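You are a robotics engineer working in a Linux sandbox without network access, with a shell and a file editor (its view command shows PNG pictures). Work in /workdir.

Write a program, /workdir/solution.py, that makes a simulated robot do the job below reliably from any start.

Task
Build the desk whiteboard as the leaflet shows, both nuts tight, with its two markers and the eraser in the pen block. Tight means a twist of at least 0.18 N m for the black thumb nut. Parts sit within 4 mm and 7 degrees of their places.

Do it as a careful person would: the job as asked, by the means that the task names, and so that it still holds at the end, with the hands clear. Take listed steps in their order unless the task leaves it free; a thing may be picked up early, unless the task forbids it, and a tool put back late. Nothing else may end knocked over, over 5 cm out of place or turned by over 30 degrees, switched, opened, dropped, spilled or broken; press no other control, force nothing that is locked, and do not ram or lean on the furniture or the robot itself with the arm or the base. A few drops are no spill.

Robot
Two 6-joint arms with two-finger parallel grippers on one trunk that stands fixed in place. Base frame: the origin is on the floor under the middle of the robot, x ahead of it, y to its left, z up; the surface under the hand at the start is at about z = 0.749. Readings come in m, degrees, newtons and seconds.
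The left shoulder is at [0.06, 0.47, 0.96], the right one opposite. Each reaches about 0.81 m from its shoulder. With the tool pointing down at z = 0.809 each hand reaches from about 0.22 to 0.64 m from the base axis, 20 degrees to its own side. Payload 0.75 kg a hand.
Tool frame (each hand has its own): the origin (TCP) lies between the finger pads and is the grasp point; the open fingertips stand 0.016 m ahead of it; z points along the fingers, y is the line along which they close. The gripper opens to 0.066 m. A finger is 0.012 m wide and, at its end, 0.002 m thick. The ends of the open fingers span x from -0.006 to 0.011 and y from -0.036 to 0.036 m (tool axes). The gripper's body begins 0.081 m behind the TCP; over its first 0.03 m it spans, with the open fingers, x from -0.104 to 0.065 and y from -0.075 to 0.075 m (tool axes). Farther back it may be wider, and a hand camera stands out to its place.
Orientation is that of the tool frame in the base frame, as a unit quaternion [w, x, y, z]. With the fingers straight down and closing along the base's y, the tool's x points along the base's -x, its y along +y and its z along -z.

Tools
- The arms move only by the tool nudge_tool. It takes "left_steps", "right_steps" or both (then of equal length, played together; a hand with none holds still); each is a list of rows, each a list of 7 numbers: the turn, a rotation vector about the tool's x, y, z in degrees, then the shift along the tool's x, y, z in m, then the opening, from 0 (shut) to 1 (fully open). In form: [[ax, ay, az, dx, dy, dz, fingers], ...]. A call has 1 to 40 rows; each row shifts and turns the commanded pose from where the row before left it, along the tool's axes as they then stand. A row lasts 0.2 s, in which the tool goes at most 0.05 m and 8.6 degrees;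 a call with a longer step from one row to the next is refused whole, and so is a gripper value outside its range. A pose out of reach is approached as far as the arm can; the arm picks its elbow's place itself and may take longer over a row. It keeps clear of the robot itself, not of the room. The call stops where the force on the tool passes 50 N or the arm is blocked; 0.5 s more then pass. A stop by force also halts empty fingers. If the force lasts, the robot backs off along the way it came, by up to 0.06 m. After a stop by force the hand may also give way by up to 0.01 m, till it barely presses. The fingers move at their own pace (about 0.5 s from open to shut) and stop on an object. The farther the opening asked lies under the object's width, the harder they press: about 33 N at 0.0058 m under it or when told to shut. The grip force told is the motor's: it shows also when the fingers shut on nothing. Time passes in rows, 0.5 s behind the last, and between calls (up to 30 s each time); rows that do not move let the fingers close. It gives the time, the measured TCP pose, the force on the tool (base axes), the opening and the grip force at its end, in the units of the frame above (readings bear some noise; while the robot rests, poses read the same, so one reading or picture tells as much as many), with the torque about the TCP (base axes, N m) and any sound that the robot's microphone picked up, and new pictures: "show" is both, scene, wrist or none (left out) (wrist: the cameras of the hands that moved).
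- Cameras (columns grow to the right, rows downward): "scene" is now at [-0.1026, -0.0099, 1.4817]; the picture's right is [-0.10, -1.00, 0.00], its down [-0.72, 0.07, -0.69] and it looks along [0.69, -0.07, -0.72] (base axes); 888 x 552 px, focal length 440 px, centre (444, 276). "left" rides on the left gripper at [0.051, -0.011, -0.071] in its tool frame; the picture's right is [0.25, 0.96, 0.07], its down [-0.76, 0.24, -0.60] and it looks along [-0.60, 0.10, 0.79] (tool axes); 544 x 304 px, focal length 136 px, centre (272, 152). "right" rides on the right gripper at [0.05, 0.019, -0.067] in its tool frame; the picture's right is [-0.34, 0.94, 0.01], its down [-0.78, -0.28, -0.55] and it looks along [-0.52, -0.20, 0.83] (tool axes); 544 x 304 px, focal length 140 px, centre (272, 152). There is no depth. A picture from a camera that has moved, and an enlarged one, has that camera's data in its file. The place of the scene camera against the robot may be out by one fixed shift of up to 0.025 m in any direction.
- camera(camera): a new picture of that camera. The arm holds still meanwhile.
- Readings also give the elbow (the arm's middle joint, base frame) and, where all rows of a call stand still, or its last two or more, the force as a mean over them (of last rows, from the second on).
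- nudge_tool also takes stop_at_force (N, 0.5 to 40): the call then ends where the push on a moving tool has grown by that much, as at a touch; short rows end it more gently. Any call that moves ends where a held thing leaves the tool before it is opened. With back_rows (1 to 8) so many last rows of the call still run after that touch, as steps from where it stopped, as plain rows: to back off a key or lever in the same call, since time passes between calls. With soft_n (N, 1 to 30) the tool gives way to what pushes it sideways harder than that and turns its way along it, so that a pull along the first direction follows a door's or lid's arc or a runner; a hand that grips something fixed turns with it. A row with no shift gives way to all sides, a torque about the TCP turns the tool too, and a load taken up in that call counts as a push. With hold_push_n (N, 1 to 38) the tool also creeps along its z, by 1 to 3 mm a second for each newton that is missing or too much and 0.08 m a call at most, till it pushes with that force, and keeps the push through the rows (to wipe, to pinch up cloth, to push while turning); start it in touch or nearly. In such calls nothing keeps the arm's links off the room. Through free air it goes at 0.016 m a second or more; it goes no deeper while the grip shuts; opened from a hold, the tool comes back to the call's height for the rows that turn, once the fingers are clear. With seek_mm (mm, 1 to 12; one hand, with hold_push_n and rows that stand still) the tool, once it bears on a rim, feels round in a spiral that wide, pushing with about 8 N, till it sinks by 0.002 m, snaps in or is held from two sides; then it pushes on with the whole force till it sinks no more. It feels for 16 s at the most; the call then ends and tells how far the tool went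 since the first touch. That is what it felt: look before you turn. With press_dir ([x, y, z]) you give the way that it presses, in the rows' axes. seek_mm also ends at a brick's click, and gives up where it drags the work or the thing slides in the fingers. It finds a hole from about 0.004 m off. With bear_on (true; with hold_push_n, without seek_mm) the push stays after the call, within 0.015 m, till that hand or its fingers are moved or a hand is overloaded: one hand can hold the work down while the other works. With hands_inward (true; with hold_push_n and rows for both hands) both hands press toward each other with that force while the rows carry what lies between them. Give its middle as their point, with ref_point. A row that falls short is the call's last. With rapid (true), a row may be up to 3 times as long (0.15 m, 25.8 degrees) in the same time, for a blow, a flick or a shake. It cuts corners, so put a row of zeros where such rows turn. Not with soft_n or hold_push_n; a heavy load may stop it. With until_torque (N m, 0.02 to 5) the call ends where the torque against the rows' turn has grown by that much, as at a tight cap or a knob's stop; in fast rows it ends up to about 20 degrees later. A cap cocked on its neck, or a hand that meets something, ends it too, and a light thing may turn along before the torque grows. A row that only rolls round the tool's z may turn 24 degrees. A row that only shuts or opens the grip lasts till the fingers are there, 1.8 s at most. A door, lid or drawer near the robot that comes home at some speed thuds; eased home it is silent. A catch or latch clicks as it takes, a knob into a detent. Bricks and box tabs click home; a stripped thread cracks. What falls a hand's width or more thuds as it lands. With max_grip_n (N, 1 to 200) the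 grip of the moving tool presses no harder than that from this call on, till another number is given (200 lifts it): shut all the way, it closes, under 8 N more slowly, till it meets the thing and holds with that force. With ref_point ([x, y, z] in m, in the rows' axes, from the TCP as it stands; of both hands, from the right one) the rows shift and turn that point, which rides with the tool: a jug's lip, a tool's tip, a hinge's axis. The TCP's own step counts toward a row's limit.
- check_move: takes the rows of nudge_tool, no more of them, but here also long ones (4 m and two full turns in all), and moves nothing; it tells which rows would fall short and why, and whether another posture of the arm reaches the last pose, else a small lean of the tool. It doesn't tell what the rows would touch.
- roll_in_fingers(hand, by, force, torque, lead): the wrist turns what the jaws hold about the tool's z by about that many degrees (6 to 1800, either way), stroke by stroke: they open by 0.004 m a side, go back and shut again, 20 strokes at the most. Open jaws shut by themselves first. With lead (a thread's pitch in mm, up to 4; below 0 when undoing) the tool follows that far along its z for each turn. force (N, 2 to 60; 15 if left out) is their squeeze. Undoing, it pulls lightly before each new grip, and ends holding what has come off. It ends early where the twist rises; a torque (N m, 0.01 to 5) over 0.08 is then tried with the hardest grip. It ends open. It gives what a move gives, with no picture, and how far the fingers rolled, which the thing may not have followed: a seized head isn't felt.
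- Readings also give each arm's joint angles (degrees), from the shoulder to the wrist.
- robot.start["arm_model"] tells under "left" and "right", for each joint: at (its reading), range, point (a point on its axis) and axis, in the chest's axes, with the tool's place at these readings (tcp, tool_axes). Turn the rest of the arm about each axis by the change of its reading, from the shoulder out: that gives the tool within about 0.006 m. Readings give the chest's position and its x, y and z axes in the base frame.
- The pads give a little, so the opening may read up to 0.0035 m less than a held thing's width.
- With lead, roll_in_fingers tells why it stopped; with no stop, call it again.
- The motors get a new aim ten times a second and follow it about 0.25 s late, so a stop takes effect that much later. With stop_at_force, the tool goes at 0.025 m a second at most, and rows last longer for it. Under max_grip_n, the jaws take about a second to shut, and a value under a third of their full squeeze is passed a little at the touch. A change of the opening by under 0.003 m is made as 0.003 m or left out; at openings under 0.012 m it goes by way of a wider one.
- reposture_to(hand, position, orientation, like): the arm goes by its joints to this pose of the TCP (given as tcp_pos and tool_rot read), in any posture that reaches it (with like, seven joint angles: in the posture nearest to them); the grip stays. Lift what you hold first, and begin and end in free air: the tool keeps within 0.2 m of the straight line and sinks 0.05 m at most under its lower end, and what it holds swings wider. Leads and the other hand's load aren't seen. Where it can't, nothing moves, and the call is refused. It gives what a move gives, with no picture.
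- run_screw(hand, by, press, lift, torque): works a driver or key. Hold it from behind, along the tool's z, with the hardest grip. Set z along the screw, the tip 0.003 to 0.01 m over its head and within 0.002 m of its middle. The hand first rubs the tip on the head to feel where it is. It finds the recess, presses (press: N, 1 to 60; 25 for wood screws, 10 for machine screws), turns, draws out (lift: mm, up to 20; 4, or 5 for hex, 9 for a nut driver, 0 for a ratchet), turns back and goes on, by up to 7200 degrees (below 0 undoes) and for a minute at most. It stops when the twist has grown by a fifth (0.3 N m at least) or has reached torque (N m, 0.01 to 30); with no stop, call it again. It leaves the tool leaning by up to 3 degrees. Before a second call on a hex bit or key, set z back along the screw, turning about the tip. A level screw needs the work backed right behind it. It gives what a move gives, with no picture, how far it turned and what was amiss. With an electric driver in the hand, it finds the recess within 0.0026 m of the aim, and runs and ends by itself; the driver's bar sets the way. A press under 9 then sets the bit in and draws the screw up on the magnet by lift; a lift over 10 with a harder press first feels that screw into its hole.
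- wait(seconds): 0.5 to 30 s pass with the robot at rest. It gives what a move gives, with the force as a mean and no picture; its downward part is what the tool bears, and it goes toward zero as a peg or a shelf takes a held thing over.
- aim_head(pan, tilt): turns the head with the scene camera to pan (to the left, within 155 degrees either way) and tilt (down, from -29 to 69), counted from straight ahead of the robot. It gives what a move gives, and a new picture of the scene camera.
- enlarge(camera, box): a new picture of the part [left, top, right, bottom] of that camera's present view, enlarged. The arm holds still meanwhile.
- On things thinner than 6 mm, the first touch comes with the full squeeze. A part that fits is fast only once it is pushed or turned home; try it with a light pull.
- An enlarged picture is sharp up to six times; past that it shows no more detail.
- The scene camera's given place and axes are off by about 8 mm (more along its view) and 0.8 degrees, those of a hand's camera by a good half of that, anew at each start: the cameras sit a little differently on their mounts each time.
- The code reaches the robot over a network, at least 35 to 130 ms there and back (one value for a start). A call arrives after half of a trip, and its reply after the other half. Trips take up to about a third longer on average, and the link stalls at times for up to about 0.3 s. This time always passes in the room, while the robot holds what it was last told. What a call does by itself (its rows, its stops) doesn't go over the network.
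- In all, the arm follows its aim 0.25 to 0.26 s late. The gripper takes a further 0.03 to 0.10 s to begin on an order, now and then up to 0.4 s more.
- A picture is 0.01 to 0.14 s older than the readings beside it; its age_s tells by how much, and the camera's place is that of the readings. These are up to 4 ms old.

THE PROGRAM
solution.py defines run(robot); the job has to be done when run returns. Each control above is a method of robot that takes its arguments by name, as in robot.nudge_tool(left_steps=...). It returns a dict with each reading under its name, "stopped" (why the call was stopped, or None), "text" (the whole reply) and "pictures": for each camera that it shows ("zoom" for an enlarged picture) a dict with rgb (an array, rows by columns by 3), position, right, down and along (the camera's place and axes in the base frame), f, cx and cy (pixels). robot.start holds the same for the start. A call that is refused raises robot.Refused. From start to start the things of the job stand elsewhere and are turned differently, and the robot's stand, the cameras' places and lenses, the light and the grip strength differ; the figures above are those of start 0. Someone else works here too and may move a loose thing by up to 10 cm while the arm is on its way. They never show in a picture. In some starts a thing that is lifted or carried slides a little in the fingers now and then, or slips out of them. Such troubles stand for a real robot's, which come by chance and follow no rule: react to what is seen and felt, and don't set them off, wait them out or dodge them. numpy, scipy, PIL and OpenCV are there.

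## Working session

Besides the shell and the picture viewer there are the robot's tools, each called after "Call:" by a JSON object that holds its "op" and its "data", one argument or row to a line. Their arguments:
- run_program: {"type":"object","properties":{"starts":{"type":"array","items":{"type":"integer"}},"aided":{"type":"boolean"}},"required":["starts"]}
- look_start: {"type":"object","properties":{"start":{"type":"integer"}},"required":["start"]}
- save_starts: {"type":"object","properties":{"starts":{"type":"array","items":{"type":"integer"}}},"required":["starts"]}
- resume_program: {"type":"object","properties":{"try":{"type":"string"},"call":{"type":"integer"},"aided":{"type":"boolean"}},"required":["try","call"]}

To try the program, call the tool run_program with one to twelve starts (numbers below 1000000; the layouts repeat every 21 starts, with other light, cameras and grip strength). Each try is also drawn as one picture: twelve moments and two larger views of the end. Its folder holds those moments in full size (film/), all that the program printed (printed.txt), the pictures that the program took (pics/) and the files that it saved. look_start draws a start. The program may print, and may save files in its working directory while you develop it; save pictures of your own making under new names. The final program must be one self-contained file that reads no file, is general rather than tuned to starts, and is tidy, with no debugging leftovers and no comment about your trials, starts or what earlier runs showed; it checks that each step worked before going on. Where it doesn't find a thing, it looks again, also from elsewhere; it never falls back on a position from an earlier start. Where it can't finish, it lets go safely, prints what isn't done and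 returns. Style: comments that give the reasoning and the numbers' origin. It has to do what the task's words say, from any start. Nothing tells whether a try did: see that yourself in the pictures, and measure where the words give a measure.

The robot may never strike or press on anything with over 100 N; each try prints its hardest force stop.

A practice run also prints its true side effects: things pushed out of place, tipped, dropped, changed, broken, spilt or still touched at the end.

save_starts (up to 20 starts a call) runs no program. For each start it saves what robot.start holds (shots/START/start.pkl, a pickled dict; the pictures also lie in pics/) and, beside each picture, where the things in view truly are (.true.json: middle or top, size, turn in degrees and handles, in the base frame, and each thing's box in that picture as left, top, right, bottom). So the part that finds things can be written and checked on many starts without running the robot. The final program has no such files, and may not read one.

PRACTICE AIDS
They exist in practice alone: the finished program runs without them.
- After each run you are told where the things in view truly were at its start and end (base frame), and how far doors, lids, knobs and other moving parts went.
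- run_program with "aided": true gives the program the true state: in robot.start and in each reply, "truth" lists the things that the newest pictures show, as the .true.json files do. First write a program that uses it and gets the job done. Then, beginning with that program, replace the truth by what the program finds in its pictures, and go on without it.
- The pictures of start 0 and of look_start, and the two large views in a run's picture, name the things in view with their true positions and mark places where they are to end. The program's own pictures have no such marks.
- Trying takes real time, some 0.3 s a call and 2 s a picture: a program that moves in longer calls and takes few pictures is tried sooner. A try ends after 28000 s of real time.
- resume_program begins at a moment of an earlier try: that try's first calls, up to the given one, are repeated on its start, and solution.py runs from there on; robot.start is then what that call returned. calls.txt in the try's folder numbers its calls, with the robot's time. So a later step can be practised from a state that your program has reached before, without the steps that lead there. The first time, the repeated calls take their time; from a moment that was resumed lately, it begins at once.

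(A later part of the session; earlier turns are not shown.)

```bash
cd /workdir && cat src/c_kit.py src/e_arm.py
```

```text
# ----------------------------------------------------------------------------
# The kit, measured from enlarged pictures. All parts share one scale, a few
# percent off these figures, which is measured anew on the board. Each part's
# frame lies as in the finished whiteboard: origin in the middle of its
# underside, x away from the robot, y to the left, z up. The foot's frame, with
# z = 0 on the framing board, is the one that places are given in.
# ----------------------------------------------------------------------------
PLATE, SOCKET_TOP, FRAME_X, POST_Y, STUD_Y = 16.0, 42.0, 35.0, 120.0, 123.0
POST_BODY, POST_LENGTH, SPAN = 195.4, 218.4, 232.4
RAIL, CORK, PANEL, BAR = 14.0, 35.0, 105.0, 12.0
PIN_X, PIN_Y, PIN_TOP = -36.0, 88.0, 34.0
BLOCK, PEG, BOARD = 28.0, 9.0, 9.0
HOLE_YS, POCKET_Y = (56.0, 16.0), -39.3
POST_TOP = PLATE + POST_BODY
SIDES = (1, -1)


def foot_shape(shape):
    shape.box(0, 0, 0, PLATE, 130, 300, 3.7)
    for side in SIDES:
        shape.box(FRAME_X, side * POST_Y, PLATE, SOCKET_TOP, 29, 29)
        shape.opening(FRAME_X, side * POST_Y, SOCKET_TOP, 21.5, 21.5)
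        shape.rod(PIN_X, side * PIN_Y, PLATE, PIN_TOP - 1.6, 4)


def board_shape(shape):
    shape.box(-60, 0, -BOARD, 0, 320, 760, 1.7)
    for x in (40, -40):                                 # holders of the posts
        shape.box(x, 350, 0, 26, 31.3, 31.3)
        shape.opening(x, 350, 26, 22, 22)
    for x in (-120, -185):                              # holders of the markers
        shape.box(x, 350, 0, 28, 30, 30)
        shape.ring(x, 350, 28, 7.9)
    for x in (10, -130):                                # bearers under the rails and the bar
        shape.box(x, 240, 0, 10, 9.6, 140)
    for x, y, side in itertools.product((20, -140), (-270, -335), SIDES):
        shape.box(x, y + side * 8.5, 0, 13.5, 24, 10)   # slots of the cork and the panel
    shape.box(-188, -170, 0, 14, 23.5, 83.5)            # holder of the sign


def post_shape(shape):
    # The groove faces -y. It is 7 wide and opens to 10.2 at the top.
    def section(half):
        return [(9, -9), (9, 9), (-9, 9), (-9, -9), (-half, -9), (-half, -3), (half, -3), (half, -9)]

    shape.outline(section(5.1), POST_BODY)
    shape.outline(section(3.5), 0)
    for x, y in section(3.5):
        shape.edge((x, y, 0), (x, y, POST_BODY - 2))
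    shape.solid(0, 3, 0, POST_BODY, 18, 12)
    for side in SIDES:
        shape.solid(side * 6.25, -6, 0, POST_BODY - 1, 5.5, 6)
    shape.rod(0, STUD_Y - POST_Y, POST_BODY, POST_LENGTH - 1.2, 3, rings=(0,))
    shape.ring(0, STUD_Y - POST_Y, POST_LENGTH, 2)


def rail_shape(shape):
    shape.box(0, 0, 0, RAIL, RAIL, 220.8)
    for side in SIDES:
        shape.box(0, side * (SPAN + 220.8) / 4, 0, RAIL, 5.9, (SPAN - 220.8) / 2)


def cork_shape(shape):
    shape.box(0, 0, 0, CORK, 6, SPAN)


def panel_shape(shape):
    shape.box(0, 0, 0, PANEL, 6, SPAN)


def bar_shape(shape):
    shape.box(0, 0, 0, BAR, 20, 272)
    for y, side, z in itertools.product((30, STUD_Y), SIDES, (0, BAR)):
        shape.ring(0, side * y, z, 4.5)


def sign_shape(shape):
    shape.box(0, 0, PEG, 36, 12.3, 90.2, 1.6)
    for side in SIDES:
        shape.rod(0, side * 30, 0, PEG, 3, rings=(0,))


def nut_shape(shape):
    shape.rod(0, 0, 3, 15, 13)
    shape.rod(0, 0, 0, 3, 8, rings=(0,))
    for z in (0, 15):
        shape.ring(0, 0, z, 3.25)


def block_shape(shape):
    shape.box(0, 0, 0, BLOCK, 36, 200)
    for side, z in itertools.product(SIDES, (0, BLOCK)):
        shape.ring(0, side * PIN_Y, z, 4.7)
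    for y in HOLE_YS:
        shape.ring(0, y, BLOCK, 7.1)
    shape.opening(0, POCKET_Y, BLOCK, 30.4, 63)


def marker_shape(shape):
    shape.rod(0, 0, 0, 68, 6.45, rings=(0,))
    shape.rod(0, 0, 68, 112, 6.9)


def eraser_shape(shape):
    shape.box(0, 0, 7, 32, 25.6, 59.6, 1.9)
    shape.box(0, 0, 0, 7, 25.4, 58.6)


def made(recipe, scale):
    shape = Shape(scale)
    recipe(shape)
    return shape.done()


class Part(Body):
    def __init__(self, name, recipe, scale, parent=None):
        super().__init__(name, made(recipe, scale), None, parent)
        self.recipe, self.found, self.built = recipe, False, False


OPEN = 66.0
# A joint sags under the arm's weight, and its friction, which grows with that load, holds it behind
# its command. Degrees per N m, degrees, degrees per N m: fitted to commands against readings, they
# tell where the hand comes to rest to about a millimetre.
SAG = np.array([0, 0.14, 0.108, 0.48, 0.33, 4]) * DEG
STICK = np.array([0.12, 0.06, 0.33, 0.13, 0.18, 0.19]) * DEG
RUB = np.array([0, 0.091, 0.02, 0.1, 0, 0]) * DEG


def burden(q):
    """The torque of the arm's weight on each joint (N m), from a lumped mass on each long link and the hand."""
    _, fore, rolled, _, tool = links(np.eye(4), q)
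    J, torque = joint_twists(np.eye(4), q), np.zeros(6)
    for kg, point, joints in ((0.8, 0.7 * fore[:3, 3], 2), (0.75, 0.35 * fore[:3, 3] + 0.65 * rolled[:3, 3], 3),
                              (0.9, apply(tool, (-8, 0, -105)), 6)):
        x, y, _ = point - tool[:3, 3]
        torque[:joints] -= 9.81e-3 * kg * (J[2] + J[3] * y - J[4] * x)[:joints]
    return torque


class Setback(Exception):
    """A step did not work; the caller may try it another way."""


class Arm:
    """One arm: its command, its readings and where its hand truly is."""

    def __init__(self, robot, name):
        self.robot, self.name = robot, name
        self.side = 1 if name == "left" else -1
        self.nominal = pose((60, 470 * self.side, 960))
        self.base = self.root = self.nominal      # calibrated shoulder; the same, trimmed for the place at hand
        self.zero = np.zeros(6)                   # true joint angles less the read ones
        self.aim = self.from_readings(robot.start["arm_model"][name]["at"])
        self.wish, self.drive, self.bias = self.aim, np.zeros(6), np.zeros(6)
        self.opening, self.load, self.lost_track = OPEN, None, True
        self.hand = Body(name + " hand")
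        self.note(robot.start)
        data = robot.start["pictures"][name]
        self.mount = inverse(forward(self.nominal, self.aim)) @ camera_pose(data)
        self.camera = Camera(name, data, self.mount, self.hand)

    @property
    def q(self):
        return self.read + self.zero

    @property
    def planned(self):
        return self.wish + self.zero

    @property
    def flip(self):
        return 1 if self.planned[4] > 0 else -1

    def from_readings(self, angles):
        return np.array(angles)[[0, 1, 3, 4, 5, 6]] * np.array([-self.side, 1, 1, -self.side, 1, -self.side]) * DEG

    def to_readings(self, q):
        angles = q / DEG * np.array([-self.side, 1, 1, -self.side, 1, -self.side])
        return np.insert(angles, 2, 0).tolist()

    def note(self, reply):
        # Joints read to 0.1 degrees (1 mm at the hand), the tool's place to 0.1 mm: use both.
        q = self.from_readings(reply[self.name + "_joint angles"])
        w, x, y, z = reply[self.name + "_tool_rot"]
        told = pose(1000 * np.array(reply[self.name + "_tcp_pos"]), Rotation.from_quat([x, y, z, w]).as_matrix())
        J, weight = joint_twists(self.nominal, q), 1 / np.r_[[0.1] * 3, [0.06 * DEG] * 3] ** 2
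        miss = twist_between(forward(self.nominal, q), told)
        self.read = q + np.linalg.solve((J.T * weight) @ J + np.eye(6) / (0.04 * DEG) ** 2, J.T @ (weight * miss))
        self.gap = 1000 * reply[self.name + "_finger_gap"]
        self.force = np.array(reply[self.name + "_ft_force"])
        self.torque = np.array(reply[self.name + "_ft_torque"])
        self.place_hand()

    def place_hand(self):
        self.hand.T = forward(self.root, self.q)

    def trim(self):
        """Take over a hand pose that pictures have corrected, for the moves close by."""
        self.root = self.hand.T @ inverse(forward(self.root, self.q)) @ self.root

    def posture(self, T):
        return backward(self.root, T, self.flip)

    def send(self, aims, **options):
        """One row of nudge_tool for each aim, or more where a step is too long for one."""
        steps, last = [], self.aim
        for aim in aims:
            step = twist_between(forward(self.nominal, last), forward(self.nominal, aim))
            n = 1 + int(max(norm(step[:3]) / 49, norm(step[3:]) / (8.4 * DEG)))
            steps += [last + (aim - last) * (k + 1) / n for k in range(n)]
            last = aim
        for first in range(0, len(steps), 40):
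            path = forward(self.nominal, np.array([self.aim] + steps[first:first + 40]))
            rows = [np.r_[rotation_vector(S[:3, :3]) / DEG, S[:3, 3] / 1000, self.opening / OPEN].tolist()
                    for S in inverse(path[:-1]) @ path[1:]]
            reply = self.robot.nudge_tool(**{self.name + "_steps": rows}, **options)
            self.aim = steps[first:first + 40][-1]
            self.note(reply)
            if reply["stopped"]:
                # The command now stands somewhere near the hand; only a move to a given pose makes it known again.
                self.aim = self.wish = self.read
                self.lost_track = True
                raise Setback(f"the {self.name} arm was stopped: {reply['stopped']}")

    def aim_for(self, q):
        """The command that brings the joints to q next, against friction and sag."""
        wish = q - self.zero
        self.drive = np.clip(self.drive + (wish - self.wish) / (0.1 * DEG), -1, 1)
        self.wish = wish
        load = burden(wish)
        return wish + (STICK + RUB * np.abs(load)) * self.drive - SAG * load - self.bias

    def follow(self, postures, learn=0.0, **options):
        """Go through these postures, one a row. In free air, learn a share of what is missed at the end."""
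        self.send([self.aim_for(q) for q in postures], **options)
        self.learn(learn)

    def learn(self, share):
        self.bias = self.bias + share * np.clip(self.read - self.wish, -1.5 * DEG, 1.5 * DEG)

    def leg(self, a, b, pace):
        """Postures along a straight leg in joint space; pace 1 is a row's limit."""
        t = np.linspace(0, 1, 41)
        T = forward(self.root, a + t[:, None] * (b - a))
        step = twist_between(T[:-1], T[1:])
        rows = np.maximum(np.linalg.norm(step[:, :3], axis=1) / 47, np.linalg.norm(step[:, 3:], axis=1) / (8 * DEG))
        rows = np.r_[0, np.cumsum(np.maximum(rows, np.abs(b - a).max() / 40 / (14 * DEG)))]
        return [a + s * (b - a) for s in np.interp(eased(rows[-1] / pace) * rows[-1], rows, t)]

    def line(self, goal, step=8.0, start=None):
        """Postures along a straight line of the tool, at about so many mm a row."""
        start = forward(self.root, self.planned) if start is None else start
        way = twist_between(start, goal)
        postures = [self.posture(twisted(start, s * way)) for s in eased((norm(way[:3]) + 200 * norm(way[3:])) / step)]
        if np.abs(np.diff([self.posture(start)] + postures, axis=0)).max() > 25 * DEG:
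            raise Setback(f"the {self.name} arm can't follow a straight line here")
        return postures

    def arrive(self, goal, onward, good, tries=5):
        """Come to rest at a pose, as if on the way onward from there, till good() holds.

        A short correction only makes the joints stick and jump. So each of them is drawn back a
        little and brought in the same way again, which repeats to about 0.6 mm."""
        q = self.posture(goal)
        run = q - self.posture(shifted(goal, -onward))
        run = np.copysign(np.maximum(np.abs(run), 0.22 * DEG), run)
        for n in range(tries):
            self.follow([q - k * run for k in (0.7, 1, 1, 0.55, 0.2, 0)], 0.35)
            self.robot.say("    arrive", tw(goal, self.hand.T), "bias", self.bias / DEG)  #DEV
            if good():
                return True
        return False

    def reposture(self, q):
        aim = self.aim_for(q)
        T = forward(self.nominal, aim)
        x, y, z, w = Rotation.from_matrix(T[:3, :3]).as_quat().tolist()
        self.note(self.robot.reposture_to(hand=self.name, position=(T[:3, 3] / 1000).tolist(),
                                          orientation=[w, x, y, z], like=self.to_readings(aim)))
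        self.aim, self.lost_track = aim, False

    def travel(self, corners, pace):
        # Rows leave the posture to the arm, which may choose another one where the wrist passes
        # straight (the two rolls then share an axis). That stretch is made by the joints.
        rows = []
        for a, b in zip(corners, corners[1:]):
            if a[4] * b[4] < 0:
                before, after = (a + np.clip((k * np.sign(a[4]) * 12 * DEG - a[4]) / (b[4] - a[4]), 0, 1) * (b - a)
                                 for k in SIDES)
                self.follow(rows + self.leg(a, before, pace))
                self.reposture(after)
                rows, a = [], after
            rows += self.leg(a, b, pace)
        self.follow(rows, 0.3)

    def grip(self, opening, **options):
        self.opening = float(np.clip(opening, 0, OPEN))
        self.send([self.aim] * 2, **options)


def eased(rows):
    """Shares of a way for about that many rows at full speed, with a soft start and end."""
    n = int(math.ceil(rows + 1.2))
    speed = np.minimum(1, np.minimum(np.arange(n) + 1, n - np.arange(n)) / 2.5)
    return np.cumsum(speed) / speed.sum()
```

```bash
cd /workdir && cat src/f_cell.py
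```

```text
# ----------------------------------------------------------------------------
# The cell: arms, cameras and parts in one model. All that rests on the desk,
# and the scene camera too, is placed against the foot; the calibration says
# where that is for the arms.
# ----------------------------------------------------------------------------
class Calibration:
    """Foot pose, scale and each arm's errors, from where the cameras saw themselves against the foot."""

    # Per arm: the joints' zeros, the camera on its bracket and the shoulder's place.
    ARM = np.r_[np.array([1.2, 0.5, 0.4, 3, 1.5, 3]) * DEG, [4] * 3, [0.4 * DEG] * 3, [1.5] * 3]
    # Foot place, yaw and scale come first; the task gives the desk's height to 1 cm.
    DOUBT = np.r_[300, 300, 10, 0.5, 0.05, ARM, ARM]
    UNMODELLED = spread(0.45, 0.13)

    def __init__(self, cell):
        self.cell, self.sights = cell, []
        self.told_eye = cell.eye.T
        self.begin = np.r_[cell.foot.T[:2, 3], 749 + BOARD, heading(cell.foot.T), 0.97, np.zeros(30)]
        self.x = self.begin.copy()
        self.solve()

    def of_arm(self, x, arm):
        part = x[5:20] if arm.side > 0 else x[20:]
        return part[:6], twisted(arm.mount, part[6:12]), shifted(arm.nominal, part[12:])

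    def misses(self, x, sights):
        def in_room(T):
            return pose(x[:3], rz(x[3])) @ poses(T[..., :3, 3] * x[4], T[..., :3, :3])

        out = np.zeros((len(sights) + 1, 6))
        out[-1] = twist_between(in_room(self.unscaled(self.cell.eye.T)), self.told_eye)
        for arm in self.cell.arms:
            own = [k for k, sight in enumerate(sights) if sight[0] is arm]
            if own:
                zero, mount, base = self.of_arm(x, arm)
                seen = in_room(np.array([sights[k][2] for k in own])) @ inverse(mount)
                out[own] = twist_between(seen, forward(base, np.array([sights[k][1] for k in own]) + zero))
        return out

    def slopes(self, sights):
        here = self.misses(self.x, sights)
        steps = 1e-4 * self.DOUBT
        return here, np.stack([self.misses(self.x + step, sights) - here for step in np.diag(steps)], -1) / steps

    def unscaled(self, T):
        local = inverse(self.cell.foot.T) @ T
        return pose(local[:3, 3] / self.cell.scale, local[:3, :3])

    def sight(self, arm, cov):
        return arm, arm.read, self.unscaled(arm.camera.T), np.linalg.inv(cov + self.UNMODELLED)

    def solve(self):
        # The scene camera's told place: 8 mm and 0.8 degrees off, and shifted by up to 25 mm.
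        weights = np.array([s[3] for s in self.sights] + [np.linalg.inv(spread(15, 0.8))])
        for n in range(7):
            miss, J = self.slopes(self.sights)
            # A picture that was matched wrongly must not count: weigh down what stays far off.
            size = np.einsum("ni,nij,nj->n", miss, weights, miss)
            W = weights / (1 + size / (20 * 10 ** max(0, 4 - n)))[:, None, None]
            self.cov = np.linalg.inv(np.einsum("nia,nib->ab", J, W @ J) + np.diag(self.DOUBT ** -2.0))
            self.x -= self.cov @ (np.einsum("nia,nij,nj->a", J, W, miss) + (self.x - self.begin) / self.DOUBT ** 2)
        self.cell.foot.T = pose(self.x[:3], rz(self.x[3]))
        self.cell.rescale(self.x[4])
        for arm in self.cell.arms:
            arm.zero, arm.camera.local, arm.base = self.of_arm(self.x.copy(), arm)
            arm.root = arm.base
            arm.place_hand()

    def doubt(self, arm):
        """Covariance of that hand's pose against the foot."""
        J = self.slopes([self.sight(arm, 0)])[1][0]
        return J @ self.cov @ J.T + self.UNMODELLED


def put_back(places):
    for body, local in places.items():
        body.local = local


def block_of(hulls):
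    shape = Shape()
    shape.boxes = np.column_stack([hulls, np.zeros(len(hulls))])
    return shape.done()


class Cell:
    LINK_SHAPES = [block_of(hulls) for hulls in ARM_HULLS]

    def __init__(self, robot):
        self.robot, self.scale = robot, 0.97
        self.arms = [Arm(robot, "left"), Arm(robot, "right")]
        self.foot = Part("foot", foot_shape, self.scale)
        self.board = Part("framing board", board_shape, self.scale, self.foot)
        data = robot.start["pictures"]["scene"]
        self.eye = Camera("scene", data, camera_pose(data), self.foot)
        self.parts, self.calibration = [], None

    def other(self, arm):
        return self.arms[arm is self.arms[0]]

    def things(self):
        return [self.foot, self.board] + [p for p in self.parts if p.found]

    def resting(self):
        return [b for b in self.things() if self.foot in b.chain()]

    def rescale(self, scale):
        for body in self.parts + [self.eye]:
            if body.parent is self.foot:
                body.local = pose(body.local[:3, 3] * scale / self.scale, body.local[:3, :3])
        for body in self.parts + [self.foot, self.board]:
            body.shape = made(body.recipe, scale)
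        self.scale = scale

    def spot(self, x, y, z):
        return apply(self.foot.T, self.scale * np.array([x, y, z], float))

    # Seeing.

    def occluders(self):
        robot = []
        for arm in self.arms:
            *frames, tool = links(arm.root, arm.q)
            robot += [Body("link", shape, T, margin=4) for shape, T in zip(self.LINK_SHAPES, frames)]
            robot.append(Body("hand", block_of(np.vstack([fingers(arm.gap), PALM])), None, arm.hand, 0.5))
        return self.things() + robot

    def snap(self, camera, points=None, most=6.0, border=12):
        """A picture, enlarged at most so many times, that just takes in these points."""
        lens = camera.lens
        if points is not None:
            uv = np.clip(lens.project(np.reshape(points, (-1, 3)))[0], 0, lens.size)
            zoom = min(most, (lens.size / (np.ptp(uv, axis=0) + 2 * border)).min())
            if zoom > 1.15:
                half = lens.size / zoom / 2
                middle = np.clip((uv.min(0) + uv.max(0)) / 2, half, lens.size - half)
                reply = self.robot.enlarge(camera=camera.name, box=np.r_[middle - half, middle + half].tolist())
                return Picture(reply["pictures"]["zoom"], camera)
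        return Picture(self.robot.camera(camera=camera.name)["pictures"][camera.name], camera)

    def sight(self, arm, wide=None):
        """Find the hand against the things on the desk, and let the calibration learn from it."""
        doubt = 2 * self.calibration.doubt(arm) + spread(1, 0.3)
        pictures, things, others = [wide or self.snap(arm.camera)], self.resting(), self.occluders()
        fit = Fit(pictures, things, others, {arm.hand: doubt}, tries=60 if doubt[0, 0] > 30 else 12, spacing=6)
        if fit.support()[1] > 60:
            points = np.vstack([p.points for p in fit.probes])
            nearest = np.argsort(np.linalg.norm(points - arm.camera.T[:3, 3], axis=1))[:len(points) // 2]
            pictures.append(self.snap(arm.camera, np.median(points[nearest], axis=0), 1.8))
            fit = Fit(pictures, things, others, {arm.hand: spread(2, 0.5)}, tries=4, spacing=7)
            good = fit.support()[0] > 0.52
            self.robot.fitlog("sight", fit, pictures, str(twist_between(forward(arm.root, arm.q), arm.hand.T) * [1, 1, 1, 57, 57, 57]))  #DEV
            if good:
                self.calibration.sights.append(self.calibration.sight(arm, 4 * fit.cov))
                self.calibration.solve()
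                return pictures
        arm.place_hand()
        return None

    def survey(self, priors, views, mishap=None):
        """Measure the bodies in priors in new pictures, and the hands that see or hold them as well.

        mishap ({body: covariance}) is a rare, bigger move; it is believed where it fits clearly better."""
        pictures, others = [self.snap(*view) for view in views], self.occluders()
        involved = {node for body in [*priors, *(p.camera for p in pictures)] for node in body.chain()}
        arms = [arm for arm in self.arms if arm.hand in involved]
        anchors = [b for b in self.resting() if b not in priors]
        hands = {}
        for arm in arms:
            own = [p for p in pictures if p.camera is arm.camera]
            fit = Fit(own, anchors, others, {arm.hand: spread(0.7, 0.2)}, tries=3, rounds=2, spacing=12)
            hands[arm.hand] = fit.cov + spread(0.25, 0.05)
        before = {node: node.local for node in [*priors, *hands]}
        fit = Fit(pictures, list(priors), others, {**priors, **hands}, tries=10, spacing=7)
        for body, cov in (mishap or {}).items():
            usual = {node: node.local for node in before}
            put_back(before)
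            rare = Fit(pictures, list(priors), others, {**priors, **hands, body: cov}, tries=40, spacing=7)
            self.robot.say("    usual %.2f %d rare %.2f %d" % (*fit.support(body), *rare.support(body)), "merit %.1f %.1f" % (fit.merit(body), rare.merit(body)), tw(usual[body], body.local))  #DEV
            if rare.merit(body) > fit.merit(body) + 3:
                fit = rare
            else:
                put_back(usual)
        self.robot.fitlog("survey " + self.robot.tag, Fit(pictures, self.things(), others, {}, tries=1), pictures, " ".join("%s %.2f %d" % (b.name, *fit.support(b)) for b in priors) + "".join(" trim" + str(tw(forward(a.base, a.q), a.hand.T)) for a in arms))  #DEV
        for arm in arms:
            arm.trim()
        return fit

    # Moving.

    def obstacles(self, arm=None, without=()):
        """All that stands in an arm's way; with arm None, the other arm is left out."""
        sets = [boxes_of([b for b in self.resting() if b not in without]),
                placed(self.foot.T, surroundings(self.scale)), placed(np.eye(4), TRUNK)]
        if arm:
            other = self.other(arm)
            sets.append(arm_boxes(other.root, other.q, other.gap, other.load if other.load not in without else None, 4))
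        return joined(sets)

    def go(self, arm, goal, margin=28.0, pace=0.85):
        """Free travel to a posture. Close to its ends the way may be as narrow as they are."""
        arm.root = arm.base
        arm.place_hand()
        if arm.lost_track:
            arm.reposture(arm.q)
        start, fixed = arm.planned, self.obstacles(arm)
        gap = arm.gap if arm.load else max(arm.gap, arm.opening)

        def room(q):
            return clearance(arm_boxes(arm.root, q, gap, arm.load), fixed, margin + 1)

        ends = np.array([start, goal])
        narrow = np.minimum(room(ends) - 1.5, 0.4 * margin)
        least = min(0, slack(ends).min() - 1)

        def free(a, b):
            q = a + np.linspace(0, 1, int(np.abs(b - a) @ LEVER / 22) + 2)[:, None] * (b - a)
            away = np.linalg.norm((q[:, None] - ends) * LEVER, axis=2)
            need = np.minimum(margin, (narrow + 0.15 * away).min(1))
            return (slack(q).min() >= least and (room(q[::4]) >= need[::4]).all() and (room(q) >= need).all()
                    and own_room(q, arm.load).min() > 0)

        def exits(q):
            T = forward(arm.root, q)
            return [backward(arm.root, up(back(T, a), b), np.sign(q[4])) for a, b in ((50, 0), (0, 70), (50, 90), (30, 200))]

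        while not (corners := route(start, goal, free, exits)):
            margin, narrow = 0.65 * margin, np.minimum(narrow, 0.26 * margin)
            if margin < 10:
                raise Setback(f"the {arm.name} arm has no free way")
        arm.bias = arm.bias * math.exp(-norm((goal - start) * LEVER) / 400)
        arm.travel(corners, pace * (0.7 if arm.load else 1))

    def park(self, arm):
        # Out to its side, where it hides nothing from the scene camera and leaves the desk to the other arm.
        q = np.array([12 * arm.side, -20, 100, 0, 75, 0]) * DEG
        if arm.flip < 0:
            q[3:5] = math.copysign(150 * DEG, arm.planned[3]), -q[4]
        q[5] = np.clip(arm.planned[5], -2.5, 2.5)
        if norm((q - arm.planned) * LEVER) > 60:
            self.go(arm, q)

    def viewpoints(self, arm, targets, distances, margin, count=400):
        """Random postures from which the hand's camera looks down on one of the targets."""
        target = np.reshape(targets, (-1, 3))[RANDOM.integers(np.size(targets) // 3, size=count)]
        R = (about(2, RANDOM.uniform(-math.pi, math.pi, count)) @ about(1, RANDOM.uniform(95, 180, count) * DEG)
             @ about(2, RANDOM.uniform(-math.pi, math.pi, count)))
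        # The fingers fill the bottom of the picture, so the target is put a little over its middle.
        sight = R @ arm.mount[:3, :3] @ unit(np.array([0, -0.3, 1]))
        T = poses(target - RANDOM.uniform(*distances, (count, 1)) * sight - R @ arm.mount[:3, 3], R)
        q = np.vstack([backward(arm.base, T[sight[:, 2] < -0.6], flip) for flip in SIDES])
        q = q[ease(q) > 5]
        q = q[own_room(q) > 5]
        return q[clearance(arm_boxes(arm.base, q, OPEN, arm.load), self.obstacles(arm), margin + 1) > margin]

    def tour(self, arm, each_view):
        """Look at the board from postures that differ widely, till the arm's errors are known."""
        targets = [self.spot(x, arm.side * y, 0) for x in (-110, -50, 10) for y in (-20, 80, 180, 260)]
        been, good = [], 0
        for _ in range(18):
            margin = 35 + 45 / (1 + good) ** 2
            q = self.viewpoints(arm, targets, (170, 280), margin, 900)
            way = np.abs(q - arm.planned).max(1) + 0.5 * (q[:, 4] * arm.flip < 0)
            news = np.linalg.norm((q[:, None] - np.array(been)) * [2, 2, 1.5, 0.8, 1, 0.6], axis=2).min(1) if been else 0
            been.append(q[np.argmax(np.minimum(news, 2.2) - 0.5 * way)])
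            self.go(arm, been[-1], margin - 5)
            pictures = self.sight(arm)
            if pictures:
                good += 1
                each_view(pictures)
            if good == 10:
                return self.park(arm)
        raise Setback(f"the {arm.name} hand's camera does not make out the board")
```

```bash
cd /workdir && cat src/h_jobs.py src/i_work.py
```

```text
class Job:
    """How one part is built in. Sizes are nominal; seat(h) is the part's pose h mm over its place."""

    DEPTH = 0.0        # how far it goes in
    SLIDES = (0,)      # how much of that it may slide by itself, where no hand fits any more
    PITCHES = (0,)     # by how many degrees the hand may tip up about the part, once its mates guide it
    LIFT = 30.0        # how far it is raised straight when it is taken up
    LEAD_IN = (1.0, 1.0)     # how near, along the foot's x and y, its keys have to come
    PRESS = 8.0        # the command goes this far past the seat; the arm gives about 0.7 N for each mm
    CHANGES_HANDS = True
    KEYS = [(0, 0, 0)]       # the spots of the part that meet their mates first

    def __init__(self, cell, part, mates, place):
        self.cell, self.part, self.mates, self.place = cell, part, mates, place
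        self.depth, self.lift = cell.scale * self.DEPTH, self.LIFT

    def seat(self, height):
        return self.mates[0].T @ pose(self.cell.scale * self.place[:3, 3] + height * EZ, self.place[:3, :3])

    def endings(self):
        return [(low, pitch * DEG, (low / 20) ** 2 + pitch / 25) for low in self.SLIDES for pitch in self.PITCHES]

    def guide(self, height, low, pitch):
        """The frame that the grip follows on the way in. The hand tips up over the last 60 mm."""
        return self.seat(height) @ pose(R=ry(pitch * np.clip(1 - (height - low) / 60, 0, 1)))

    def rate(self, arm, ways, gaps, fixed):
        return rate(arm, ways, gaps, fixed)

    def keys(self, T):
        return apply(T, self.cell.scale * np.array(self.KEYS, float))

    def height(self):
        """How high the part's highest key is over its seat."""
        return (self.keys(self.part.T) - self.keys(self.seat(0)))[:, 2].max()

    def sideways(self):
        """How far its keys are off their way in, as a share of what the lead-ins take."""
        miss = (self.keys(self.part.T) - self.keys(self.seat(self.height()))) @ self.cell.foot.T[:3, :2]
        return np.linalg.norm(miss / self.LEAD_IN, axis=1).max()

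    def loose_mates(self):
        """The parts that take this one, with how far they may have moved since they were last measured."""
        return {m: spread([0.1, 0.1, 0.2], 0.25) if m.recipe is post_shape else spread([0.6, 0.6, 0.3], 0.15)
                for m in self.mates if m is not self.cell.foot}


class PostJob(Job):
    DEPTH, LIFT = SOCKET_TOP - PLATE, 45.0


class SlatJob(Job):
    """Rails, cork and panel run down the grooves of both posts."""

    # Let go more than 30 mm up, a slat see-saws on the lower finger till its ends leave the grooves.
    SLIDES, PITCHES, KEYS = (0, 8, 16, 24), (0, 15, 25, 35), [(0, side * SPAN / 2, 0) for side in SIDES]

    def __init__(self, cell, part, mates, place):
        super().__init__(cell, part, mates, place)
        self.depth = cell.scale * (self.DEPTH or POST_TOP - place[2, 3])

    def seat(self, height):
        z = self.cell.scale * (self.place[2, 3] - PLATE) + height
        left, right = (apply(post.T, z * EZ) for post in self.mates)
        across = left - right
        return pose((left + right) / 2, rz(math.atan2(-across[0], across[1])))


class PanelJob(SlatJob):
    SLIDES, PITCHES = range(0, 57, 8), (0,)


class BarJob(SlatJob):
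    DEPTH, SLIDES, PITCHES, KEYS = POST_LENGTH - POST_BODY, (0, 14), (0,), [(0, side * STUD_Y, 0) for side in SIDES]


class SignJob(Job):
    DEPTH, KEYS = PEG, [(0, side * 30, 0) for side in SIDES]


class NutJob(Job):
    DEPTH, CHANGES_HANDS = POST_LENGTH - POST_BODY - BAR, False

    def strokes(self, arm, ways, gaps, fixed):
        """Like rate, and from each of the 24 turns how many steps of 15 degrees the hand can swing clockwise."""
        results = []
        for flip in SIDES:
            cost, q = rate(arm, ways, gaps, fixed, (flip,))
            good = cost < 5
            good = good & np.roll(good, 1, 0) & (np.abs(q - np.roll(q, 1, 0)).max(-1) < 40 * DEG)
            steps = np.cumprod([np.roll(good, k, 0) for k in range(16)], axis=0).sum(0)
            results.append((np.where(steps > 1, 0.3 * cost + 30 / (steps + 0.1), np.inf), q, steps))
        first = results[0][0] <= results[1][0]
        return [np.where(first.T, a.T, b.T).T for a, b in zip(*results)]

    def rate(self, arm, ways, gaps, fixed):
        return self.strokes(arm, ways, gaps, fixed)[:2]


class BlockJob(Job):
    DEPTH, KEYS = PIN_TOP - PLATE, [(0, side * PIN_Y, 0) for side in SIDES]


class MarkerJob(Job):
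    DEPTH, LIFT = 22.0, 42.0


class EraserJob(Job):
    DEPTH, KEYS = 10.0, [(0, side * 29, 0) for side in SIDES]


# The leaflet, step by step: the part, how it goes in, the steps whose parts take it, and its place on them.
STEPS = {
    "left post": ("post", PostJob, ["foot"], pose((FRAME_X, POST_Y, PLATE))),
    "right post": ("post", PostJob, ["foot"], pose((FRAME_X, -POST_Y, PLATE), rz(math.pi))),
    "lower rail": ("rail", SlatJob, ["left post", "right post"], pose(SOCKET_TOP * EZ)),
    "cork": ("cork", SlatJob, ["left post", "right post"], pose((SOCKET_TOP + RAIL) * EZ)),
    "upper rail": ("rail", SlatJob, ["left post", "right post"], pose((SOCKET_TOP + RAIL + CORK) * EZ)),
    "panel": ("panel", PanelJob, ["left post", "right post"], pose((SOCKET_TOP + 2 * RAIL + CORK) * EZ)),
    "bar": ("bar", BarJob, ["left post", "right post"], pose(POST_TOP * EZ)),
    "sign": ("sign", SignJob, ["bar"], pose((BAR - PEG) * EZ)),
    "left nut": ("nut", NutJob, ["left post"], pose((0, STUD_Y - POST_Y, POST_BODY + BAR))),
    "right nut": ("nut", NutJob, ["right post"], pose((0, STUD_Y - POST_Y, POST_BODY + BAR))),
    "block": ("block", BlockJob, ["foot"], pose((PIN_X, 0, PLATE))),
    "eraser": ("eraser", EraserJob, ["block"], pose((0, POCKET_Y, BLOCK - EraserJob.DEPTH))),
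    "blue marker": ("blue marker", MarkerJob, ["block"], pose((0, HOLE_YS[0], BLOCK - MarkerJob.DEPTH))),
    "red marker": ("red marker", MarkerJob, ["block"], pose((0, HOLE_YS[1], BLOCK - MarkerJob.DEPTH))),
}


# ----------------------------------------------------------------------------
# The handwork.
# ----------------------------------------------------------------------------
def corners(body):
    return apply(body.T, body.shape.corners)


def around(points, by):
    return np.vstack([np.reshape(points, (-1, 3)) + by * side * axis for axis in np.eye(3) for side in SIDES])


def doubt_about(body, T, cov):
    """A covariance that is given in the frame T, as one of the body's twist."""
    R = T[:3, :3]
    A = np.block([[R, np.cross(R.T, body.T[:3, 3] - T[:3, 3]).T], [0 * R, R]])
    return A @ cov @ A.T


def grip_doubt(arm, mm, degrees):
    """Between the fingertips a part can slide and swing, but hardly shift across them."""
    return doubt_about(arm.load, arm.hand.T @ pose(PAD), spread([mm, 0.6, mm], [0.5 * degrees, degrees, 0.3 * degrees]))


class Builder:
    def __init__(self, cell):
        self.cell, self.done = cell, {"foot": cell.foot}

    def log(self, arm, tag, job=None):  #DEV
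        self.cell.robot.say("   ", tag, "err", tw(forward(arm.root, arm.planned), arm.hand.T), "F", np.round(arm.force), "M", arm.torque, "gap %.1f" % arm.gap, *(("h %.1f" % job.height(), "keys", ((job.keys(job.part.T) - job.keys(job.seat(job.height()))) @ self.cell.foot.T[:3, :3]).ravel()) if job else ()))  #DEV

    def holder(self, part):
        return next((arm for arm in self.cell.arms if arm.load is part), None)

    def close_on(self, arm, T, width):
        """Bring the open fingers from their stand-off round a part, and shut them."""
        def good():
            miss = twist_between(T, arm.hand.T)
            return norm(miss[:3] @ T[:3, :3] / (2.2, 1.5, 2.2)) < 1 and norm(miss[3:]) < 1.2 * DEG

        arm.follow(arm.line(back(T, 20)), 0.4)
        self.log(arm, "near")  #DEV
        arm.follow(arm.line(T, 6), 0.35)
        self.log(arm, "at")  #DEV
        if not good():
            arm.arrive(T, 6 * T[:3, 2], good, 3)
        globals().get("WIDTH", {})[arm.name] = width  #DEV
        arm.grip(0, max_grip_n=200)
        self.log(arm, "shut on %.1f" % width)  #DEV
        if not -3.5 < arm.gap - width < 2.5:
            raise Setback(f"the {arm.name} fingers shut to {arm.gap:.1f} mm on a part of {width:.1f} mm")

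    def take(self, job, plan):
        cell, part = self.cell, job.part
        arm, grip, width, q = plan.first_grip(lambda arm, T: 0)
        cell.park(cell.other(arm))
        arm.opening = min(width + ROOMY, OPEN)
        globals().get("WIDTH", {})[arm.name] = 0  #DEV
        cell.go(arm, q)
        self.log(arm, "pre")  #DEV
        cell.robot.tag = "take"  #DEV
        before = part.T  #DEV
        cell.survey({part: spread([2, 2, 0.5], [0.5, 0.5, 2])},
                    [(arm.camera, corners(part), 3), (cell.eye, corners(part), 5)])
        cell.robot.say("    moved", tw(before, part.T))  #DEV
        T = part.T @ grip
        self.close_on(arm, T, width)
        part.attach(arm.hand)
        arm.load = part
        arm.follow(arm.line(up(T, job.lift), 6), 0.5)
        self.log(arm, "lifted")  #DEV
        self.check_grip(arm)

    def check_grip(self, arm):
        cell, part = self.cell, arm.load
        cell.robot.tag = "held"  #DEV
        before = part.local  #DEV
        cell.survey({part: grip_doubt(arm, 0.6, 3)}, [(arm.camera, corners(part), 3), (cell.eye, corners(part), 5)],
                    {part: grip_doubt(arm, 5, 8)})
        cell.robot.say("    slid", tw(pose(PAD), part.local @ inverse(before) @ pose(PAD)))  #DEV

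    def hand_over(self, plan, giver):
        cell, part, taker = self.cell, giver.load, self.cell.other(giver)
        cost, grip, width, postures = plan.onward(giver, inverse(part.local), giver.gap, True)
        if cost == np.inf:
            raise Setback(f"the {part.name} can't change hands")
        cell.robot.say("  hand over %.1f" % cost, grip[:3, 3], "z", grip[:3, 2], "y", grip[:3, 1], np.rint(np.array(postures) / DEG).tolist())  #DEV
        cell.go(giver, postures[0])
        taker.opening = min(width + ROOMY, OPEN)
        globals().get("WIDTH", {})[taker.name] = 0  #DEV
        self.check_grip(giver)
        cell.go(taker, backward(taker.base, part.T @ plan.stand_off(grip, width), np.sign(postures[1][4])))
        self.log(taker, "pre")  #DEV
        cell.robot.tag = "over"  #DEV
        cell.survey({part: grip_doubt(giver, 1, 1)},
                    [(taker.camera, corners(part), 3), (giver.camera, corners(part), 3), (cell.eye, corners(part), 5)])
        self.close_on(taker, part.T @ grip, width)
        giver.note(cell.robot.wait(seconds=0.5))
        taker.load = part
        self.let_go(plan, giver, taker.hand, ROOMY)
        cell.park(giver)
        self.check_grip(taker)

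    def aim_at_seat(self, job, arm, mm, degrees):
        cell, part = self.cell, job.part
        spots = np.stack([job.keys(part.T), job.keys(job.seat(job.depth))], 1)
        spots = [spots] if np.ptp(spots, axis=0).max() < 100 else spots
        views = [(arm.camera, None)] + [(camera, around(s, 22), 6) for s in spots for camera in (arm.camera, cell.eye)
                                        if camera.lens.shows(s).any()]
        before, mates = part.local, [m.T for m in job.mates]  #DEV
        cell.survey({part: grip_doubt(arm, mm, degrees), **job.loose_mates()}, views, {part: grip_doubt(arm, 5, 5)})
        cell.robot.say("    slid", tw(pose(PAD), part.local @ inverse(before) @ pose(PAD)), "mates", *[tw(T, m.T) for T, m in zip(mates, job.mates)])  #DEV

    def lower(self, job, arm, low, pitch):
        """Bring the part from over its place down to low over its seat."""
        def tool(height):
            return job.guide(height, low, pitch) @ inverse(job.part.local)

        def behind():
            return arm.hand.T[2, 3] - forward(arm.root, arm.planned)[2, 3]

        self.cell.robot.tag = "hover"  #DEV
        self.aim_at_seat(job, arm, 1.5, 2.5)
        self.log(arm, "hover", job)  #DEV
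        arm.follow(arm.line(tool(job.depth + 18)) + arm.line(tool(job.depth + 10), 5, tool(job.depth + 18)), 0.4)
        self.log(arm, "near", job)  #DEV
        self.cell.robot.tag = "near"  #DEV
        self.aim_at_seat(job, arm, 0.6, 0.6)
        arm.arrive(tool(job.depth + 3), -7 * EZ, lambda: job.sideways() < 1)
        self.log(arm, "entry", job)  #DEV
        height = job.depth + 3
        while height > low:
            heights = np.linspace(height, max(low, min(height - 12, max(2 * height - job.depth - 12, height - 30))), 7)
            height = heights[-1]
            weak = {"max_grip_n": 4} if pitch and height < low + 60 else {}
            arm.follow([arm.posture(tool(h)) for h in heights[1:]], **weak)
            self.log(arm, "to %.0f" % height, job)  #DEV
            for radius in (2, 3, 4):
                if behind() < 4:
                    break
                self.wiggle(arm, tool(height), radius)
                self.log(arm, "wiggle", job)  #DEV
            if pitch and weak: self.cell.robot.fitlog("pitch", None, [self.cell.snap(arm.camera), self.cell.snap(self.cell.eye, corners(job.part))])  #DEV
            if behind() > 4 and height > low + 12:
                self.cell.robot.tag = "stuck"  #DEV
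                self.aim_at_seat(job, arm, 2, 2.5)  #DEV
                self.log(arm, "stuck", job)  #DEV
                raise Setback(f"the {job.part.name} does not go in")
        if low == 0 and not pitch:
            arm.follow(arm.line(tool(-job.PRESS), 4))
            self.log(arm, "pressed", job)  #DEV

    def wiggle(self, arm, T, radius):
        """Circle about a pose. A part that hangs on an edge of its lead-in then passes over its hole."""
        swell = np.minimum(1, 3 * np.sin(np.linspace(0, math.pi, 18)[1:]))
        arm.follow([arm.posture(shifted(T, radius * s * rz(0.8 * k) @ EX)) for k, s in enumerate(swell)])

    def insert(self, plan, arm, q, end):
        cell, job, part = self.cell, plan.job, plan.part
        cell.park(cell.other(arm))
        cell.go(arm, q)
        self.lower(job, arm, *end)
        self.let_go(plan, arm, self.cell.foot, SNUG)
        cell.park(arm)
        part.T = job.seat(0)
        cell.robot.tag = "seated"  #DEV
        cell.survey({part: spread([0.3, 0.3, 3], [0.7, 0.7, 0.3]), **job.loose_mates()}, [(cell.eye, np.vstack([corners(b) for b in [part, *job.loose_mates()]]), 6)], {part: spread([0.5, 0.5, 15], [4, 1, 0.5])})
        cell.robot.say("  seated", tw(job.seat(0), part.T))  #DEV

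    def let_go(self, plan, arm, bearer, wider):
        part, grip = arm.load, inverse(arm.load.local)
        away = inverse(grip) @ plan.stand_off(grip, arm.gap)
        part.attach(bearer)
        arm.load = None
        # Ease off first, or the hand would spring on as the fingers open.
        if norm(twist_between(arm.hand.T, forward(arm.root, arm.planned))[:3]) > 3:
            arm.follow(arm.line(arm.hand.T))
        arm.grip(arm.gap + wider)
        self.log(arm, "open")  #DEV
        arm.follow(arm.line(forward(arm.root, arm.planned) @ away, 10))

    def bring(self, job):
        cell, part = self.cell, job.part
        plan = Plan(cell, job)
        if not self.holder(part):
            self.take(job, plan)
        for _ in range(4):
            arm = self.holder(part)
            cost, q, end = plan.rate_building(arm, plan.grips.turns @ inverse(part.local), arm.gap)
            k = np.argmin(cost)
            cell.robot.say("  build", arm.name, "%.1f" % cost[k], "end", end[k], np.rint(q[k] / DEG))  #DEV
            if cost[k] < plan.building[cell.other(arm)].min() + 9 or cost[k] < np.inf and not job.CHANGES_HANDS:
                part.local = part.local @ inverse(plan.grips.turns[k])
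                return self.insert(plan, arm, q[k], end[k])
            self.hand_over(plan, arm)

    def step(self, name):
        kind, Kind, mates, place = STEPS[name]
        part = min((p for p in self.cell.parts if p.name == kind and not p.built), key=lambda p: p.T[0, 3])
        self.bring(Kind(self.cell, part, [self.done[m] for m in mates], place))
        part.built, self.done[name] = True, part
```

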